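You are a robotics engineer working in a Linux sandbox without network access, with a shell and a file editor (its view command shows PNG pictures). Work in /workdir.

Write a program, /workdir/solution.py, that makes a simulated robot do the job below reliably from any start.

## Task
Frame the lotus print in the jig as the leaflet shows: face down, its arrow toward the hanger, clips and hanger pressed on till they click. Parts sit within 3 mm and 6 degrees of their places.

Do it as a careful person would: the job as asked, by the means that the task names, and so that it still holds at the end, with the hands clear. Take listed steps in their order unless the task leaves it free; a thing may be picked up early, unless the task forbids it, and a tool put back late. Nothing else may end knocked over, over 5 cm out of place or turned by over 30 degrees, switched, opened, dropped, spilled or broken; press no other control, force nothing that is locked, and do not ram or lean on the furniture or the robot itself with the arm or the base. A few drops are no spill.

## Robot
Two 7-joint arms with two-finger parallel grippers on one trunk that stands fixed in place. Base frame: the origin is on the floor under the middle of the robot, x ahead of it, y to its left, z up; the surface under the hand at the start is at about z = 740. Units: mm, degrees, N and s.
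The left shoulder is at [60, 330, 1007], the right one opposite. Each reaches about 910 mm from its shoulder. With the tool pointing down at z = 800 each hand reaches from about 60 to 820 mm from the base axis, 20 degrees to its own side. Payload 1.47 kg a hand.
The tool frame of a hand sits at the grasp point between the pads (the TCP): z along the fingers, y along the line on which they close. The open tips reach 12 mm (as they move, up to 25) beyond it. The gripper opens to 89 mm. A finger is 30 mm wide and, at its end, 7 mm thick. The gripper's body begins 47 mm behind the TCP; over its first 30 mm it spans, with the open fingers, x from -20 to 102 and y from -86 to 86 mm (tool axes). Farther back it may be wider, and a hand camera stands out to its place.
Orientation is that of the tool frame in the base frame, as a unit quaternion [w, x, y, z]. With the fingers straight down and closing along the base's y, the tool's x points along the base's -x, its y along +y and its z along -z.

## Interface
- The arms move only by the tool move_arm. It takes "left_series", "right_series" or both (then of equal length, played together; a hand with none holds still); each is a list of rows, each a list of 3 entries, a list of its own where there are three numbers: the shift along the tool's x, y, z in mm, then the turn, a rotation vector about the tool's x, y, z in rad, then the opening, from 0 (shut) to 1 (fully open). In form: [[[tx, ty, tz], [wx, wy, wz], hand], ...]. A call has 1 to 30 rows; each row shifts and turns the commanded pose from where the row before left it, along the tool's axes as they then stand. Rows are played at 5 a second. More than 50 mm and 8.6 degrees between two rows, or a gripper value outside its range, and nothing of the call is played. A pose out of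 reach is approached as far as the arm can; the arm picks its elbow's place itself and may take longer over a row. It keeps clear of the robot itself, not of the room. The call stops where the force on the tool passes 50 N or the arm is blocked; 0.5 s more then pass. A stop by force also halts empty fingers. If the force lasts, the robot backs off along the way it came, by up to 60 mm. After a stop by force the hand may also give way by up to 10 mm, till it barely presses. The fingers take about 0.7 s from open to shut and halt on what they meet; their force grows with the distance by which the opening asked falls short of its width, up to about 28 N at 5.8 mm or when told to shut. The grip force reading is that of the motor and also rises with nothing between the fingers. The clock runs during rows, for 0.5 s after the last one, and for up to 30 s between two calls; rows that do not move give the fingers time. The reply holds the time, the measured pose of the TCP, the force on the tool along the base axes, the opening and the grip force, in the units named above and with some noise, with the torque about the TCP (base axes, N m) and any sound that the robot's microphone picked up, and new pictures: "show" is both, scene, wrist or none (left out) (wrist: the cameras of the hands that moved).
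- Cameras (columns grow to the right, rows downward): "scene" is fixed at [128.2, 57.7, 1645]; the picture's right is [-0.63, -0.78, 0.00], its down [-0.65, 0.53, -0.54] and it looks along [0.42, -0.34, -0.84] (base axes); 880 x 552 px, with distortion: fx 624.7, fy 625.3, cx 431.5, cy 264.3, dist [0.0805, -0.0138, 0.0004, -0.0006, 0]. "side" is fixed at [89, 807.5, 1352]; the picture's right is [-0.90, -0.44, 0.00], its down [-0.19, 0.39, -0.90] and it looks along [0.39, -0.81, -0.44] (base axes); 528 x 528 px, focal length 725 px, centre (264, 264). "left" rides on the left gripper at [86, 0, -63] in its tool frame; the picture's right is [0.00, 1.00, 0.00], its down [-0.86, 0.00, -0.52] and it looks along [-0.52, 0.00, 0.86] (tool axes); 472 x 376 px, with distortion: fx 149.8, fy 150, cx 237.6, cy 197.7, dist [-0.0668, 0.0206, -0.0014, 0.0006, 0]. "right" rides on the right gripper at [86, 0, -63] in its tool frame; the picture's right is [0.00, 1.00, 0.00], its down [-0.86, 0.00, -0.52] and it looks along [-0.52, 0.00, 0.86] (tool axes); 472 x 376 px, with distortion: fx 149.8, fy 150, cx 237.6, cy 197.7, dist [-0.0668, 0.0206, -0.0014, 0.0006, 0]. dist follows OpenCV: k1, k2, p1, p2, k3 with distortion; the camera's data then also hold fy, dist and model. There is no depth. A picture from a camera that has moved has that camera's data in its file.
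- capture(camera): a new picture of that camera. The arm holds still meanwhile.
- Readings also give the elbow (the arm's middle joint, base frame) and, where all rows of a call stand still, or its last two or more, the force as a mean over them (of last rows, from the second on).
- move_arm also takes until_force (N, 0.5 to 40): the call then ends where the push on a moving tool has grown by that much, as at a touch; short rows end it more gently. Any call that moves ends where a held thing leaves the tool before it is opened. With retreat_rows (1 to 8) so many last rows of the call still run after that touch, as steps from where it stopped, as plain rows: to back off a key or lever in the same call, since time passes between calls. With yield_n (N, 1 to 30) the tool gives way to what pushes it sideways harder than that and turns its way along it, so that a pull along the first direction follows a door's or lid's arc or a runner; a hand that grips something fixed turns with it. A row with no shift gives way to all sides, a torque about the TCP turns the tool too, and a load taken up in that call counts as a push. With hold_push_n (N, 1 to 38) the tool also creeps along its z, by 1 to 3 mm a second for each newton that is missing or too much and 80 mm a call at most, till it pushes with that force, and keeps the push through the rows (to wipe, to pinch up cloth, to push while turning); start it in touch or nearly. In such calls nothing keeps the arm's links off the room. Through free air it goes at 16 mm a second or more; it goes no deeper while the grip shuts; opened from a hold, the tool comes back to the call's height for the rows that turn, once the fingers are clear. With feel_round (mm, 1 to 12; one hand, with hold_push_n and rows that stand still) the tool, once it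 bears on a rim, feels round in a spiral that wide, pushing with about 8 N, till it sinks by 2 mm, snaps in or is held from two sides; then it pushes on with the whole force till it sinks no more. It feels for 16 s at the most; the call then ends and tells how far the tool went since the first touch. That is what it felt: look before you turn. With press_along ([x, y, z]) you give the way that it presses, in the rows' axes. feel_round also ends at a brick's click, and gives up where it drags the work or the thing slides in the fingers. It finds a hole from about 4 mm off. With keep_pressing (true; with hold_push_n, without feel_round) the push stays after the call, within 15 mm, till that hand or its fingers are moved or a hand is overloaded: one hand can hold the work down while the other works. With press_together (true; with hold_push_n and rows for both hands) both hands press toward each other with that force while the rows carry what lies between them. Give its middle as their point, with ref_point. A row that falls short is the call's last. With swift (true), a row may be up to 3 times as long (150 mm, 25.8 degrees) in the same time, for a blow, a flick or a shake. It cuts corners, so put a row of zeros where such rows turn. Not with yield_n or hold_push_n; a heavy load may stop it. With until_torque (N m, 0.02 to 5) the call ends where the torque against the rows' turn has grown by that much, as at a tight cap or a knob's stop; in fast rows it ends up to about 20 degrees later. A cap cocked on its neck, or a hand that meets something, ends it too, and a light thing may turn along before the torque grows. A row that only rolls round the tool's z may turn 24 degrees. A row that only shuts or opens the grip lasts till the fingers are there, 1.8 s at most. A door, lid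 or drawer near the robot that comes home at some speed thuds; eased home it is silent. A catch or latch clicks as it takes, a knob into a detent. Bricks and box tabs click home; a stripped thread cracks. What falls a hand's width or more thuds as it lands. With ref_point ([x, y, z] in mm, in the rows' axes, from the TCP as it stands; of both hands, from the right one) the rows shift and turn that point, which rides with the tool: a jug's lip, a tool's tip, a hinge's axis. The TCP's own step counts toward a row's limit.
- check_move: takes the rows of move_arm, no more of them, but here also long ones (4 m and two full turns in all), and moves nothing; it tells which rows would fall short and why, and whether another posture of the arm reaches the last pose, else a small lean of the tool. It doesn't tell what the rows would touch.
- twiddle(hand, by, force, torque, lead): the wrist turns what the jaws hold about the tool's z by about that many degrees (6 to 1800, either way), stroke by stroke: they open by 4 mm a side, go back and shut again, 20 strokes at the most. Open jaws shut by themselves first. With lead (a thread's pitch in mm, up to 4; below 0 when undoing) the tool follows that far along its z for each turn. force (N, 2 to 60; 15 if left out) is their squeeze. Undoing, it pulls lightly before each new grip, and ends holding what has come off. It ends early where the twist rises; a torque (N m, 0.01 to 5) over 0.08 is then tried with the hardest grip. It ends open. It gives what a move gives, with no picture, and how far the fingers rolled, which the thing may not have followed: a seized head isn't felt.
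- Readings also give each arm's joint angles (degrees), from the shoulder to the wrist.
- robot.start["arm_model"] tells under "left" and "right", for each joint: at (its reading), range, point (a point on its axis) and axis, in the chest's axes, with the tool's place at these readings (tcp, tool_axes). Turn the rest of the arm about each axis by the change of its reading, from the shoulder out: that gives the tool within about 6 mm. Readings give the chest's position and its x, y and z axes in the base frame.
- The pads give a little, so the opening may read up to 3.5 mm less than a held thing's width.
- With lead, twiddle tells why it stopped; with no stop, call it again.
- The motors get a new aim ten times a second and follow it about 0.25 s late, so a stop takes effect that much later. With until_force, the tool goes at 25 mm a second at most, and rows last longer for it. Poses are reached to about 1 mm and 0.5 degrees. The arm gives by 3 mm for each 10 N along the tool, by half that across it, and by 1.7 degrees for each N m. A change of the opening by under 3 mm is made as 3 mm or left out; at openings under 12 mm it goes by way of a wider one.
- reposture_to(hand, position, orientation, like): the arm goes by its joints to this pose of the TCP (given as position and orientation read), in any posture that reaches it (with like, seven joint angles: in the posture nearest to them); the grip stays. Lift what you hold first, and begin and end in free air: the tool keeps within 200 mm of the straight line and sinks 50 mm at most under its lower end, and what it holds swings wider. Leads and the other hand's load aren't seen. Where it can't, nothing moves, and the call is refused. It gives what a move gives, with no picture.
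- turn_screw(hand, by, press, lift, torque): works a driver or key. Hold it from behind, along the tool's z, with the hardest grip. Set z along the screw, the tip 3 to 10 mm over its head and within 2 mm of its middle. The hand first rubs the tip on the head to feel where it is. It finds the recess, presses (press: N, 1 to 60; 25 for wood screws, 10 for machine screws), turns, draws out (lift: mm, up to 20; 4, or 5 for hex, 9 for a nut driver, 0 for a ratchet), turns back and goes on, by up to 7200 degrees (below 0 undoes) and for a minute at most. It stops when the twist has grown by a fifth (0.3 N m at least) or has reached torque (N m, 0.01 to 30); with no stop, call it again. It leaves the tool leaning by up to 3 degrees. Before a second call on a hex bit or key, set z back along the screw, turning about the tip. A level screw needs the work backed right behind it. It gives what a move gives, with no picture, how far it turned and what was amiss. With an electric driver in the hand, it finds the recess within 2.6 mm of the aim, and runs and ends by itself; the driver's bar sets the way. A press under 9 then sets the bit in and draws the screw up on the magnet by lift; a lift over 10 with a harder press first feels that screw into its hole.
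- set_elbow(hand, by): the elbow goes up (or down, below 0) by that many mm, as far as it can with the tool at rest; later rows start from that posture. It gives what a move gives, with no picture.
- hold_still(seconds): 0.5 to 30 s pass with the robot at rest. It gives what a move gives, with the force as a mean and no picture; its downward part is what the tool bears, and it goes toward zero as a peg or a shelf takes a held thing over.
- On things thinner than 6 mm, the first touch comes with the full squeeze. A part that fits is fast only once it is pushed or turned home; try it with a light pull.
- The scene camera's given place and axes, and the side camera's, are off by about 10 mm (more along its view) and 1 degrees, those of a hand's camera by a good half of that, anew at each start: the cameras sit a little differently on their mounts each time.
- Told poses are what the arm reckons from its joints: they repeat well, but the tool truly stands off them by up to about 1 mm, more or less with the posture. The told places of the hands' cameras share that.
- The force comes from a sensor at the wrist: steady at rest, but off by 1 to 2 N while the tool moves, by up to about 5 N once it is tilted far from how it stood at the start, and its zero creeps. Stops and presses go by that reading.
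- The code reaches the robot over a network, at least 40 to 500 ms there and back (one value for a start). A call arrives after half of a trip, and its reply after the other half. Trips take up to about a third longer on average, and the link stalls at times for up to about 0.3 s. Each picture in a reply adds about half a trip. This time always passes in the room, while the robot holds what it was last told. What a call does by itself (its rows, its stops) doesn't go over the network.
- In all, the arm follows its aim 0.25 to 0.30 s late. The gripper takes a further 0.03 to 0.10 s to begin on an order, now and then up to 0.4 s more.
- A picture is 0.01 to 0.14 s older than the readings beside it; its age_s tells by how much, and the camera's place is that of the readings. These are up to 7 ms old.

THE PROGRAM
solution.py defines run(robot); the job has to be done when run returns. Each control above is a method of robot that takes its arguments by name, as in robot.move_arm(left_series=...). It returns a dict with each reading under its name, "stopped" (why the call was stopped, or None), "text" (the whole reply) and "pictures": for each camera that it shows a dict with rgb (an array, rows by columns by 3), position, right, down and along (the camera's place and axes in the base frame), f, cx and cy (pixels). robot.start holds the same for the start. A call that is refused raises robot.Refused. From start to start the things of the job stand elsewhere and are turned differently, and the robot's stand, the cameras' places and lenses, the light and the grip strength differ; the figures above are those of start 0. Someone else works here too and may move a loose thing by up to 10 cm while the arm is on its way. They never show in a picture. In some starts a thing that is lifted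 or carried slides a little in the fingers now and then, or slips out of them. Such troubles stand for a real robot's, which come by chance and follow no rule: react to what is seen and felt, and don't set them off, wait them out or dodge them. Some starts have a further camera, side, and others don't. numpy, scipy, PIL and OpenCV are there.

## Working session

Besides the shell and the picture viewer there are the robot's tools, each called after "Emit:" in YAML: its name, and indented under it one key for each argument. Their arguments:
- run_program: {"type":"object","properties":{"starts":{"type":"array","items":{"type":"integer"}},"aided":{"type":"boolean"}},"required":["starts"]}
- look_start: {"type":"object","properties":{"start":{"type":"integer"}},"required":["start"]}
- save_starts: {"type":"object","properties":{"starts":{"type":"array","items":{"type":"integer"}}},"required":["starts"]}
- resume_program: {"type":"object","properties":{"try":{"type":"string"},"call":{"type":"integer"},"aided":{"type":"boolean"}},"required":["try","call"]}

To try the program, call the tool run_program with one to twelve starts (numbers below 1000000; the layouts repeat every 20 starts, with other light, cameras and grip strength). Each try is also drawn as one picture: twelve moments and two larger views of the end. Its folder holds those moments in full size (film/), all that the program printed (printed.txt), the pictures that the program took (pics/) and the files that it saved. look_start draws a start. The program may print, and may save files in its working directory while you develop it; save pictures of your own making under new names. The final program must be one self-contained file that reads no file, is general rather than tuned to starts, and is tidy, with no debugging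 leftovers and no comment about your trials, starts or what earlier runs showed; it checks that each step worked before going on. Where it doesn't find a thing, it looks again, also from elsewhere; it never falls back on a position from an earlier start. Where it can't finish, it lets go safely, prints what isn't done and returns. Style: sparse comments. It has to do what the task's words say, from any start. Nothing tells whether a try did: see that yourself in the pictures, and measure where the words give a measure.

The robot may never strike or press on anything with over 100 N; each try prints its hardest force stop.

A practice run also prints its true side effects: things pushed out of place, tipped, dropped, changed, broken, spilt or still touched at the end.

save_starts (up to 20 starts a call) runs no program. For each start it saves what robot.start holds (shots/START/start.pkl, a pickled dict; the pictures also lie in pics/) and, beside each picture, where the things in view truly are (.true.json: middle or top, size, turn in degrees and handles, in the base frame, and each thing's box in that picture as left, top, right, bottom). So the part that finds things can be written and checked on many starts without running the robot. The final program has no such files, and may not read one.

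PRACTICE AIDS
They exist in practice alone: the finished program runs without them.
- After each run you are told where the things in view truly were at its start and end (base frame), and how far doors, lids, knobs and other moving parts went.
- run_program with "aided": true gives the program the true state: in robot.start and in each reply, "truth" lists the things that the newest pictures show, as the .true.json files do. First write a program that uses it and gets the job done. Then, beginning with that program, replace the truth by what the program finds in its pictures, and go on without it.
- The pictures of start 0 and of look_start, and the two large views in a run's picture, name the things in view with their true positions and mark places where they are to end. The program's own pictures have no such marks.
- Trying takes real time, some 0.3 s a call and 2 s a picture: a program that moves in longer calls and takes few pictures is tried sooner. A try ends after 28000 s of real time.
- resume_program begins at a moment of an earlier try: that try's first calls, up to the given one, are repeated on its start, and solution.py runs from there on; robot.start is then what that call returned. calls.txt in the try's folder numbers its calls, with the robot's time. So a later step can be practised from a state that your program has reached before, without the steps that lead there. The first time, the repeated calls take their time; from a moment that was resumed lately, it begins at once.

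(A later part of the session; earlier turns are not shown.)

```bash
cd /workdir; ls; wc -l src/*; cat dev/lg.sh dev/mv.sh; cat dev/lib.py
```

```text
build.py
dev
pics
runs
shots
solution.py
src
src_ctx5
src_ctx6
start0
v
   227 src/p1_shapes.py
   221 src/p2_vision.py
   275 src/p3_arm.py
   380 src/p4_find.py
   147 src/p5_grasp.py
   268 src/p6_job.py
   641 src/p7_steps.py
  2159 total
#!/bin/bash
# usage: lg.sh run start [n] [exclude]
grep -v "\] part \|\] bar [0-9]\|~~~\|^    \|^ *^" /workdir/runs/$1_start$2/log.txt | grep -v "${4:-zzzz}" | sed 's/  */ /g; s/File "solution.py", //' | tail -${3:-30} | cut -c1-${W:-190}
#!/bin/bash
# usage: mv.sh run start from to
awk -v a=$3 -v b=${4:-99999} '/^[0-9]/{n=$1} n>=a && n<=b && !/ERR/' /workdir/runs/$1_start$2/moves.txt | sed "s/move_arm //; s/  */ /g; s/'until_force': /uf/; s/'show': 'wrist'/pic/; s/'swift': True/sw/; s/STOP stopped in /STOP /; s/(right hand): //; s/the force on the tool changed by as much as was asked.*/touch/; s/, / /g" | cut -c1-${W:-230}
import glob,pickle,sys,time,json,os
for _f in sorted(glob.glob('/workdir/src/p*.py')): exec(compile(open(_f).read(),_f,'exec'))
from mont import montage,crop
np.set_printoptions(suppress=True,linewidth=170,precision=2)
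def overlay(v,items,box=None,s=4,col=(0,255,255),cam=False,gamma=1,creases=False,others=()):
    items=items if cam else [(b,v.seen(T)) for b,T in items]
    oth=[(b,v.seen(T)) for b,T in others]
    pts=[v.outline(b,T,items[:i]+items[i+1:]+oth,1.2,creases)[1] for i,(b,T) in enumerate(items)]
    pts=np.concatenate(pts) if pts else np.zeros((0,2))
    x0,y0,x1,y1=box if box is not None else (0,0,472,376)
    x0=min(max(x0,0),460);y0=min(max(y0,0),366); x1=max(x1,x0+5); y1=max(y1,y0+5)
    im=cv2.resize((255*(v.image.clip(0,255)/255.)**gamma).astype(np.uint8)[y0:y1,x0:x1],None,fx=s,fy=s,interpolation=cv2.INTER_CUBIC)
    for a,b in (pts-[x0,y0]+0.5)*s-0.5:
        if 0<=b<im.shape[0]-1 and 0<=a<im.shape[1]-1: im[int(round(b)),int(round(a))]=col
    return np.ascontiguousarray(im[::-1,::-1])
def around(v,p,r):
    a,b=v.project(np.array(p,float)).astype(int); return (a-r,b-r,a+r,b+r)
def label(im,t,y=12):
    im=np.ascontiguousarray(im); cv2.putText(im,str(t),(2,y),0,0.45,(255,255,0),1); return im
def load(run,lens=None,tags=None):
    lens0=lens; lens=lens or newlens(); out=[]
    for f in sorted(glob.glob(glob.glob('/workdir/runs/'+run)[0]+'/views/*.pkl')):
        p,w,tag,truth,*more=pickle.load(open(f,'rb'))
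        if tags and not tag.startswith(tuple(tags)): continue
        v=View(p,more[0] if more else None,w,lens)
        if not more: v.reading=v.told@inv(shift(-1.9,0,3.7)@MOUNT if run.endswith('t13') else MOUNT)
        v.state=more[1] if len(more)>1 else None
        if v.state: v.lens=v.state['lens'] if lens0 is None else lens; tag=tag+'/'.join(v.state['stack'][-5:-1])
        v.tag=tag; v.truth=truth; v.n=int(os.path.basename(f)[:3]); out.append(v)
    return out
def up(v,s=1): return label(crop(v.rgb,(0,0,472,376),s),'%d %s'%(v.n,v.tag))
def P(T): return '(%.1f %.1f %.1f y%.1f t%.1f)'%(*T[:3,3],yaw_of(T),tilt_of(T))
def log(*a): print(*[round(float(v),2) if isinstance(v,(float,np.floating)) else v for v in a])
def tr(v,n): return [t for t in v.truth if n in t['name']]
cv2.setNumThreads(1)
def newlens(): return {'told':MOUNT.copy(),'mount':MOUNT,'gain':np.ones(3,np.float32)}
def scatter(sets,xr,yr,n=420,step=(0.2,0.2)):
    im=np.full((n,n,3),255,np.uint8); px=lambda x:int((x-xr[0])/(xr[1]-xr[0])*n); py=lambda y:int(n-(y-yr[0])/(yr[1]-yr[0])*n)
    for x in np.arange(xr[0],xr[1],step[0]): cv2.line(im,(px(x),0),(px(x),n),(220,)*3); cv2.putText(im,'%.3g'%round(x,3),(px(x),n-3),0,0.35,(0,0,0))
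    for y in np.arange(yr[0],yr[1],step[1]): cv2.line(im,(0,py(y)),(n,py(y)),(220,)*3); cv2.putText(im,'%.3g'%round(y,3),(0,py(y)),0,0.35,(0,0,0))
    for Q,col in sets:
        for x,y in Q:
            if 0<=px(x)<n and 0<=py(y)<n: im[py(y),px(x)]=col
    return im
```

```bash
cd /workdir; cat src/p1*; cat src/p2*
```

```text
"""Frames a print in a jig with the right arm and its hand camera."""
import collections
import functools
import itertools

import cv2
import numpy as np
from scipy.ndimage import gaussian_filter1d
from scipy.optimize import linprog
from scipy.spatial.transform import Rotation

X, Y, Z = np.eye(3)
DOWN = np.diag([-1.0, 1.0, -1.0, 1.0])
SHOULDER = np.array([60.0, -330.0, 1007.0])
TABLE = 740.0
WIDE = 88.8


class Trouble(Exception):
    pass


class Lost(Trouble):
    def __init__(self, thing, how="is not where it was"):
        super().__init__(f"the {thing.kind} {how}")
        self.thing = thing


# Poses are 4 x 4 matrices; angles are in degrees.

def unit(v):
    return np.asarray(v, float) / np.linalg.norm(v)


def shift(x=0.0, y=0.0, z=0.0):
    T = np.eye(4)
    T[:3, 3] = x, y, z
    return T


def turn(rotvec):
    T = np.eye(4)
    T[:3, :3] = cv2.Rodrigues(np.radians(np.asarray(rotvec, float)))[0]
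    return T


def rotvec_of(T):
    return np.degrees(Rotation.from_matrix(T[:3, :3]).as_rotvec())


def inv(T):
    U = np.eye(4)
    U[:3, :3] = T[:3, :3].T
    U[:3, 3] = -T[:3, 3] @ T[:3, :3]
    return U


def apply(T, points):
    return np.asarray(points, float) @ T[:3, :3].T + T[:3, 3]


def flat(x, y, z, yaw=0.0):
    return shift(x, y, z) @ turn(Z * yaw)


def nudge(T, x):
    return T @ shift(*x[:3]) @ turn(x[3:6])


def wrap(angle, period=360.0):
    return (angle + period / 2) % period - period / 2


def bearing(v):
    return np.degrees(np.arctan2(v[1], v[0]))


def yaw_of(T):
    return bearing(T[:, 0])


def tilt_of(T):
    return np.degrees(np.arccos(np.clip(T[2, 2], -1, 1)))


def apart(a, b):
    return np.linalg.norm(np.asarray(a)[:2] - np.asarray(b)[:2])


def hand(point, yaw, pitch=0.0, roll=0.0):
    """Tool pointing down. At yaw 180 the camera is on the far side; a positive pitch raises it."""
    return flat(*point, yaw) @ DOWN @ turn(Y * pitch) @ turn(X * roll)


def rect(x0, x1, y0, y1):
    return [(x0, y0), (x1, y0), (x1, y1), (x0, y1)]


def disc(x, y, radius, corners=20):
    a = np.arange(corners) * 2 * np.pi / corners
    return np.c_[x + radius * np.cos(a), y + radius * np.sin(a)]


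def prism(polygon, low, high, along=2):
    ends = np.concatenate([np.c_[polygon, np.full(len(polygon), float(h))] for h in (low, high)])
    return ends[:, ([2, 0, 1], [0, 2, 1], [0, 1, 2])[along]]


def box(x0, x1, y0, y1, z0, z1):
    return prism(rect(x0, x1, y0, y1), z0, z1)


class Body:
    """A union of convex prisms. Its tint, if any, lets the edge search ignore its own shading."""

    def __init__(self, prisms, tint=None):
        self.prisms, self.tint = prisms, tint
        self.corners = np.concatenate(prisms)
        edges, sides, normals, offsets, self.starts = [], [], [], [], []
        first = 0
        for V in prisms:
            n = len(V) // 2
            i = np.arange(n)
            j = (i + 1) % n
            cap = np.cross(V[1] - V[0], V[2] - V[1])
            N = np.r_[np.cross(V[j] - V[i], V[i + n] - V[i]), [cap, cap]]
            on = np.r_[V[:n], V[[0, n]]]
            N *= (np.sign(((on - V.mean(0)) * N).sum(1)) / np.linalg.norm(N, axis=1))[:, None]
            self.starts.append(len(normals))
            edges += list(first + np.r_[np.c_[i, j], np.c_[i + n, j + n], np.c_[j, j + n]])
            sides += list(len(normals) + np.r_[np.c_[i, i * 0 + n], np.c_[i, i * 0 + n + 1], np.c_[i, j]])
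            normals += list(N)
            offsets += list((N * on).sum(1))
            first += 2 * n
        self.edges, self.sides, self.normals, self.offsets = map(np.array, (edges, sides, normals, offsets))

    def depth(self, T, rays):
        """Distance along each ray from the origin to the body at pose T; inf where it misses."""
        slope = rays @ T[:3, :3] @ self.normals.T
        with np.errstate(divide="ignore", invalid="ignore"):
            t = (self.offsets - self.normals @ inv(T)[:3, 3]) / slope
        enter = np.maximum.reduceat(np.where(slope < 0, t, -np.inf), self.starts, 1)
        leave = np.minimum.reduceat(np.where(slope >= 0, t, np.inf), self.starts, 1)
        return np.where((enter < leave) & (leave > 0), enter, np.inf).min(1)

    def distance(self, T, points):
        """Lower bound of each point's distance from the body at pose T; negative inside."""
        heights = apply(inv(T), points) @ self.normals.T - self.offsets
        return np.maximum.reduceat(heights, self.starts, -1).min(-1)


def tip_reach(width):
    return np.sqrt(55 ** 2 - (width / 2 - 9) ** 2) - 29.9


def both_sides(prisms):
    return [V * (1, side, 1) for V in prisms for side in (1, -1)]


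def pads(width):
    y, z = width / 2 + 0.2, tip_reach(width) - 2.4
    face = [(-15, z - 42), (15.8, z - 42), (15.8, z - 2.4), (14.4, z), (-13.6, z), (-15, z - 2.4)]
    return Body(both_sides([prism(face, y, y + 6.7, 1), box(-6.8, 7.6, y + 5, y + 13.7, z - 42, z - 10.4)]))


def knuckles(width):
    y, z = width / 2, tip_reach(width)
    links = [(y, z - 41), (y + 18, z - 39), (y + 36, z - 58), (y + 36, z - 70), (48, -95), (10, -80)]
    return Body(both_sides([prism(links, -18, 18, 0)]) + [box(-21, 21, -46, 46, -80, -46)])


# The jig's origin is on its floor, a bar's under the middle of its outer face, with y inward.
JIG_FLOOR, BAR_HEIGHT, BAR_WIDTH, LONG, SHORT = 12.0, 16.0, 28.0, 117.9, 92.5
JIG_BASE = Body([box(-136.9, 136.9, -111.5, 111.5, -JIG_FLOOR, 0)])
JIG_BLOCKS = Body(both_sides([V * (end, 1, 1) for end in (1, -1) for V in (
    prism([(93.5, 0), (108.5, 0), (108.5, 8), (96, 8), (93.5, 5.5)], 78.9, 133.9, 0),
    prism([(118.9, 0), (133.9, 0), (133.9, 8), (121.4, 8), (118.9, 5.5)], 53.5, 93.51, 1))]))


def bar_body(half):
    w, along, inward = BAR_WIDTH, unit([-1, 1]), unit([-1, -1])
    pocket = np.array([half - 14, 14])
    a, d = pocket - 4.1 * along, pocket + 4.1 * along
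    b, c = pocket - 6.8 * along + 9.5 * inward, pocket + 6.8 * along + 9.5 * inward
    top = [[(half, 0), a, b, (b[0], 0)], [(b[0], 0), b, c, (c[0], w), (0, w), (0, 0)], [c, d, (half - w, w)]]
    lip = prism([(-half, 0), (half, 0), (half - 34, 34), (34 - half, 34)], 0, 4)
    return Body([lip] + [prism(p, 4, BAR_HEIGHT) * (end, 1, 1) for p in top for end in (1, -1)], (150, 100, 65))


BARS = {LONG: bar_body(LONG), SHORT: bar_body(SHORT)}
PIN = Body([prism(disc(0, 0, 2, 12), 0, 5)])
PINS = {"long bar": (-45, 45), "pinned short bar": (0,)}
PIN_INSET, BOARD_HEIGHT = 18.0, 6.0

# The rack's origin is on its plate, a sheet's in the middle of the edge that it stands on.
PLATE_HEIGHT, SHEET_X, SHEET_HALF, SHEET_HEIGHT = 8.0, 60.3, 88.9, 127.0
SLOTS = {"mount": 90.0, "backing": 30.0, "pane": -30.0, "print": -90.0}
THICK = {"mount": 2.0, "backing": 4.0, "pane": 3.0, "print": 2.0}
PLATE = Body([box(-159, 159, -124, 124, -PLATE_HEIGHT, 0)])
RAILS = Body([box(SHEET_X - 70, SHEET_X + 70, y + side * (THICK[name] / 2 + 1), y + side * (THICK[name] / 2 + 9), 0, 21)
              for name, y in SLOTS.items() for side in (1, -1)])
SHEETS = {name: Body([box(-SHEET_HALF, SHEET_HALF, -t / 2, t / 2, 0, SHEET_HEIGHT)]) for name, t in THICK.items()}
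SHEETS["mount"] = Body([box(x0, x1, -1, 1, z0, z1) for x0, x1, z0, z1 in (
    (-88.9, 88.9, 0, 18), (-88.9, 88.9, 109, 127), (-88.9, -70.9, 0, 127), (70.9, 88.9, 0, 127))])


def lying(name):
    """A sheet's pose, face down, in axes that have their origin under its middle."""
    return shift(0, -SHEET_HEIGHT / 2, THICK[name] / 2) @ turn(X * -90)


# A sheet's face is toward its y. The frames on its edges have z outward.
SHEET_MIDDLE = shift(z=SHEET_HEIGHT / 2)
SHEET_FLIPS = [SHEET_MIDDLE @ turn(axis * 180) @ inv(SHEET_MIDDLE) for axis in (0 * X, X, Y, Z)]
SHEET_EDGES = [(SHEET_MIDDLE @ turn(Y * 90 * k) @ shift(z=reach), half)
               for k, (reach, half) in enumerate([(SHEET_HEIGHT / 2, SHEET_HALF), (SHEET_HALF, SHEET_HEIGHT / 2)] * 2)]

# A small part's origin is in its middle or that of its hub; x runs along the key, tab or ring.
RING = [prism([disc(20, 0, r, 8)[k] for r, k in ((9.6, i - 1), (9.6, i), (5, i), (5, i - 1))], -7, -5) for i in range(8)]
PARTS = {
    "key": Body([prism([(0, -3.4), (9 * end, -6), (9 * end, 6), (0, 3.4)], -6, 6) for end in (1, -1)], (160, 50, 50)),
    "clip": Body([prism(disc(0, 0, 7, 16), -7, 7), box(0, 23.7, -4.3, 4.3, -7, -4.5)]),
    "hanger": Body([prism(disc(0, 0, 7, 16), -7, 7), box(0, 14, -5, 5, -7, -5)] + RING, (150, 110, 30)),
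}
HALF_HEIGHT = {"key": 6.0, "clip": 7.0, "hanger": 7.0}
COUNTS = {"key": 4, "hanger": 1, "clip": 4}
POCKET = Body([prism([(0, -4.1), (9.8 * end, -6.8), (9.8 * end, 6.8), (0, 4.1)], -0.1, 0) for end in (1, -1)])
MOUNT = shift(86.1, 0, -63.6) @ turn(Y * -31.13) @ turn(Z * 90)


class View:
    """A picture of the hand camera. `lens` holds its told and its true mount, and its colour gain."""

    def __init__(self, picture, reading, width, lens):
        self.told = shift(*picture["position"])
        u, _, vt = np.linalg.svd(np.array([picture["right"], picture["down"], picture["along"]], float).T)
        self.told[:3, :3] = u @ vt
        self.reading, self.width, self.lens, self.rgb = reading, width, lens, picture["rgb"]
        self.K = np.array([[picture["f"], 0, picture["cx"]], [0, picture.get("fy", picture["f"]), picture["cy"]], [0, 0, 1]])
        self.dist = np.array(picture.get("dist", np.zeros(5)), float)
        self.pads, self.knuckles = pads(width), knuckles(width)

    @property
    def tool(self):
        return self.told @ inv(self.lens["told"])

    @property
    def camera(self):
        return self.tool @ self.lens["mount"]

    @property
    def image(self):
        return self.rgb.astype(np.float32) * self.lens["gain"]

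    def seen(self, T):
        return inv(self.camera) @ T

    def gripper(self):
        T = inv(self.lens["mount"])
        return [(self.pads, T), (self.knuckles, T)]

    def pixels(self, local):
        z = np.maximum(local[..., 2], 1e-3)
        x, y = np.clip(local[..., 0] / z, -3, 3), np.clip(local[..., 1] / z, -3, 3)
        r2 = x * x + y * y
        k1, k2, p1, p2, k3 = self.dist
        g = 1 + r2 * (k1 + r2 * (k2 + r2 * k3))
        u = x * g + 2 * p1 * x * y + p2 * (r2 + 2 * x * x)
        v = y * g + 2 * p2 * x * y + p1 * (r2 + 2 * y * y)
        return np.stack([u * self.K[0, 0] + self.K[0, 2], v * self.K[1, 1] + self.K[1, 2]], -1)

    def project(self, points):
        return self.pixels(apply(inv(self.camera), points))

    def rays(self, uv):
        ideal = cv2.undistortPointsIter(np.asarray(uv, float).reshape(-1, 1, 2), self.K, self.dist, None, None, (1, 12, 0))
        rays = np.c_[ideal[:, 0], np.ones(len(ideal))]
        return rays / np.linalg.norm(rays, axis=1, keepdims=True)

    def inside(self, uv, margin=4):
        h, w = self.rgb.shape[:2]
        return (uv[..., 0] > margin) & (uv[..., 0] < w - 1 - margin) & (uv[..., 1] > margin) & (uv[..., 1] < h - 1 - margin)

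    def shows(self, point, scene):
        local = apply(inv(self.camera), point)
        solids = self.gripper() + [(body, self.seen(T)) for body, T in scene]
        return local[2] > 10 and self.inside(self.pixels(local), 10) and all(
            body.depth(T, unit(local)[None])[0] > np.linalg.norm(local) - 6 for body, T in solids)

    def blind(self, margin=4):
        """The pixels that the gripper may cover."""
        mask = np.zeros(self.rgb.shape[:2], np.uint8)
        for body, T in self.gripper():
            for V in body.prisms:
                cv2.fillConvexPoly(mask, cv2.convexHull(self.pixels(apply(T, V)).round().astype(np.int32)), 1)
        return cv2.dilate(mask, np.ones((2 * margin + 1,) * 2)) > 0

    def sample(self, layer, points, scene=()):
        """Values of a picture layer at a grid of base points; nan where these are out of sight."""
        local = apply(inv(self.camera), points)
        uv = self.pixels(local).astype(np.float32)
        layer = np.where(self.blind().reshape(layer.shape[:2] + (1,) * (layer.ndim - 2)), np.nan, layer)
        values = cv2.remap(layer.astype(np.float32), uv[..., 0], uv[..., 1], cv2.INTER_LINEAR)
        shown = self.inside(uv, 1) & (local[..., 2] > 10)
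        reach = np.linalg.norm(local, axis=-1)
        for body, T in scene:
            if shown.any():
                shown[shown] = body.depth(self.seen(T), local[shown] / reach[shown, None]) > reach[shown]
        values[~shown] = np.nan
        return values

    def outline(self, body, T, others, spacing, creases=False):
        """Visible silhouette points of a body at camera-frame pose T, with pixels and outward normals."""
        facing = (body.normals @ inv(T)[:3, 3] > body.offsets)[body.sides]
        edges = body.edges[facing.any(1) if creases else facing[:, 0] != facing[:, 1]]
        corners = apply(T, body.corners)
        edges = edges[(corners[edges, 2] > 5).all(1)]
        a, b = corners[edges[:, 0]], corners[edges[:, 1]]
        lengths = np.linalg.norm(b - a, axis=1) * self.K[0, 0] / np.linalg.norm(a + b, axis=1) * 2
        ends = np.r_[0, np.cumsum(lengths)]
        at = np.arange(spacing / 2, ends[-1], spacing)
        k = np.searchsorted(ends, at) - 1
        points = a[k] + (b - a)[k] * ((at - ends[k]) / lengths[k])[:, None]
        uv = self.pixels(points)
        tangent = self.pixels(points + (b - a)[k] * 1e-3) - uv
        keep = self.inside(uv) & (np.linalg.norm(tangent, axis=1) > 1e-9)
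        points, uv, tangent = points[keep], uv[keep], tangent[keep]
        if not len(points):
            return points, uv, tangent
        normals = tangent[:, ::-1] * (1, -1) / np.linalg.norm(tangent, axis=1, keepdims=True)
        reach = np.linalg.norm(points, axis=1)
        if creases:
            keep = body.depth(T, points / reach[:, None]) > reach - 0.7
        else:
            ahead, behind = (np.isfinite(body.depth(T, self.rays(uv + s * normals))) for s in (0.5, -0.5))
            normals[ahead] *= -1
            keep = ahead != behind
        points, uv, normals, reach = points[keep], uv[keep], normals[keep], reach[keep]
        keep = np.ones(len(points), bool)
        for s in (2, -2) if len(points) else ():
            rays = self.rays(uv + s * normals)
            for other, U in others:
                keep &= other.depth(U, rays) > reach - 1.5
        return apply(inv(T), points[keep]), uv[keep], normals[keep]


def in_sight(eye, points, scene):
    """Whether no body of a scene hides any of the points from an eye."""
    reach = np.linalg.norm(points - eye, axis=1)
    return all((body.depth(shift(*-eye) @ T, (points - eye) / reach[:, None]) > reach - 8).all() for body, T in scene)


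def find_edges(image, uv, normals, radius, tint=None):
    """Offset along each normal to the strongest nearby edge, and that edge's strength."""
    steps = np.arange(-radius - 2, radius + 2.01, 0.25)
    profile = 0
    for side in (-0.8, 0, 0.8):
        at = (uv + side * normals[:, ::-1] * (-1, 1))[:, None] + normals[:, None] * steps[:, None]
        profile += cv2.remap(image, *at.astype(np.float32).transpose(2, 0, 1), cv2.INTER_CUBIC, borderMode=cv2.BORDER_REPLICATE) / 3
    if tint is not None:
        profile = 2 * (profile - 0.9 * (profile @ unit(tint))[..., None] * unit(tint))
    slope = 4 * np.linalg.norm(gaussian_filter1d(profile, 2.0, axis=1, order=1), axis=2)
    peaks = np.where((slope >= np.roll(slope, 1, 1)) & (slope > np.roll(slope, -1, 1)) & (abs(steps) <= radius), slope, 0)
    i, k = np.arange(len(uv)), (peaks * np.exp(-0.5 * (steps / radius) ** 2)).argmax(1).clip(1, len(steps) - 2)
    before, at, after = slope[i, k - 1], slope[i, k], slope[i, k + 1]
    return steps[k] + 0.125 * (before - after) / np.minimum(before - 2 * at + after, -1e-6), peaks[i, k]


def fit(views, model, sigma, scene=(), radii=(3, 2, 1.5, 1.2), spacing=2.5, start=None, passive=0):
    """Moves parameters x, from zero, till the bodies model(x, view) (camera frame) lie on the pictures' edges.

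    Returns x and, for each body, the share of its outline that lies on an edge and the number of points tried.
    A model that holds the gripper itself ends with passive bodies, which only hide others.
    """
    sigma = np.asarray(sigma, float)
    x = np.zeros(len(sigma)) if start is None else np.array(start, float)
    images = [view.image for view in views]
    for radius in radii:
        matches, tried = [], 0
        for view, image in zip(views, images):
            bodies = model(x, view)
            fixed = [(body, view.seen(T)) for body, T in scene] + ([] if passive else view.gripper())
            counts = np.zeros(len(bodies))
            for i, (body, T) in enumerate(bodies[:len(bodies) - passive]):
                points, uv, normals = view.outline(body, T, bodies[:i] + bodies[i + 1:] + fixed, spacing)
                counts[i] = len(points)
                if len(points):
                    offset, strength = find_edges(image, uv, normals, radius, body.tint)
                    ok = strength > 3
                    matches.append((view, i, points[ok], (uv + offset[:, None] * normals)[ok], normals[ok]))
            tried = tried + counts
        if not matches:
            return x, np.zeros(len(tried)), tried

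        def misfit(x):
            placed = {id(view): model(x, view) for view in views}
            return np.concatenate([((view.pixels(apply(placed[id(view)][i][1], points)) - uv) * normals).sum(1)
                                   for view, i, points, uv, normals in matches])

        r = misfit(x)
        J = np.array([(misfit(x + d) - r) / 0.01 for d in np.eye(len(x)) * 0.01]).T
        step = np.zeros(len(x))
        for scale in (radius, radius / 2) + (max(0.3, radius / 5),) * 6:
            weight = 1 / (1 + ((r + J @ step) / scale) ** 2) / 0.5 ** 2
            step = -np.linalg.solve(J.T * weight @ J + np.diag(sigma ** -2), J.T * weight @ r + x / sigma ** 2)
        x = x + step
    owner = np.concatenate([np.full(len(m[2]), m[1]) for m in matches])
    return x, np.bincount(owner, abs(r + J @ step) < 0.7, len(tried)) / np.maximum(tried, 1), tried


def fit_pose(views, bodies, T, sigma, scene=(), **options):
    """Refines the common base pose T of some bodies; sigma is the prior spread in their own axes."""
    x, share, tried = fit(views, lambda x, view: [(body, view.seen(nudge(T, x))) for body in bodies], sigma, scene, **options)
    return nudge(T, x), share @ tried / max(tried.sum(), 1), tried.sum()


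def chroma(image):
    """Log ratios red to green and green to blue, and the log brightness."""
    r, g, b = np.log(cv2.GaussianBlur(image, (0, 0), 0.6) + 6).transpose(2, 0, 1)
    return r - g, g - b, (r + g + b) / 3


def grid(frame, x_range, y_range, step):
    x, y = np.meshgrid(np.arange(*x_range, step), np.arange(*y_range, step), indexing="ij")
    return apply(frame, np.stack([x, y, 0 * x], -1))


def pooled(layers, unseen=0.0):
    layers = np.array(layers)
    count = np.isfinite(layers).sum(0)
    return np.where(count > 0, np.nansum(layers, 0) / np.maximum(count, 1), unseen).astype(np.float32)


def match_outline(layer, points, polygon, yaws, rim=8.0):
    """Best flat pose, for each yaw, of a polygon on a top-view layer (1 on the thing, 0 off it), best first."""
    step = np.linalg.norm(points[1, 0] - points[0, 0])
    reach = int((np.linalg.norm(polygon, axis=1).max() + rim) / step) + 2
    found = []
    for yaw in yaws:
        corners = apply(turn(Z * yaw), np.c_[polygon, np.zeros(len(polygon))])[:, 1::-1] / step + reach
        shape = cv2.fillConvexPoly(np.zeros((2 * reach + 1,) * 2, np.float32), (corners * 16).astype(np.int32), 1, shift=4)
        around = cv2.dilate(shape, cv2.getStructuringElement(cv2.MORPH_ELLIPSE, (2 * int(rim / step) + 1,) * 2)) - shape
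        score = cv2.filter2D(layer, -1, shape / shape.sum() - 0.5 * around / around.sum(), borderType=cv2.BORDER_CONSTANT)
        at = np.unravel_index(score.argmax(), score.shape)
        found.append((float(score[at]), flat(*points[at], yaw)))
    return sorted(found, key=lambda item: -item[0])
```

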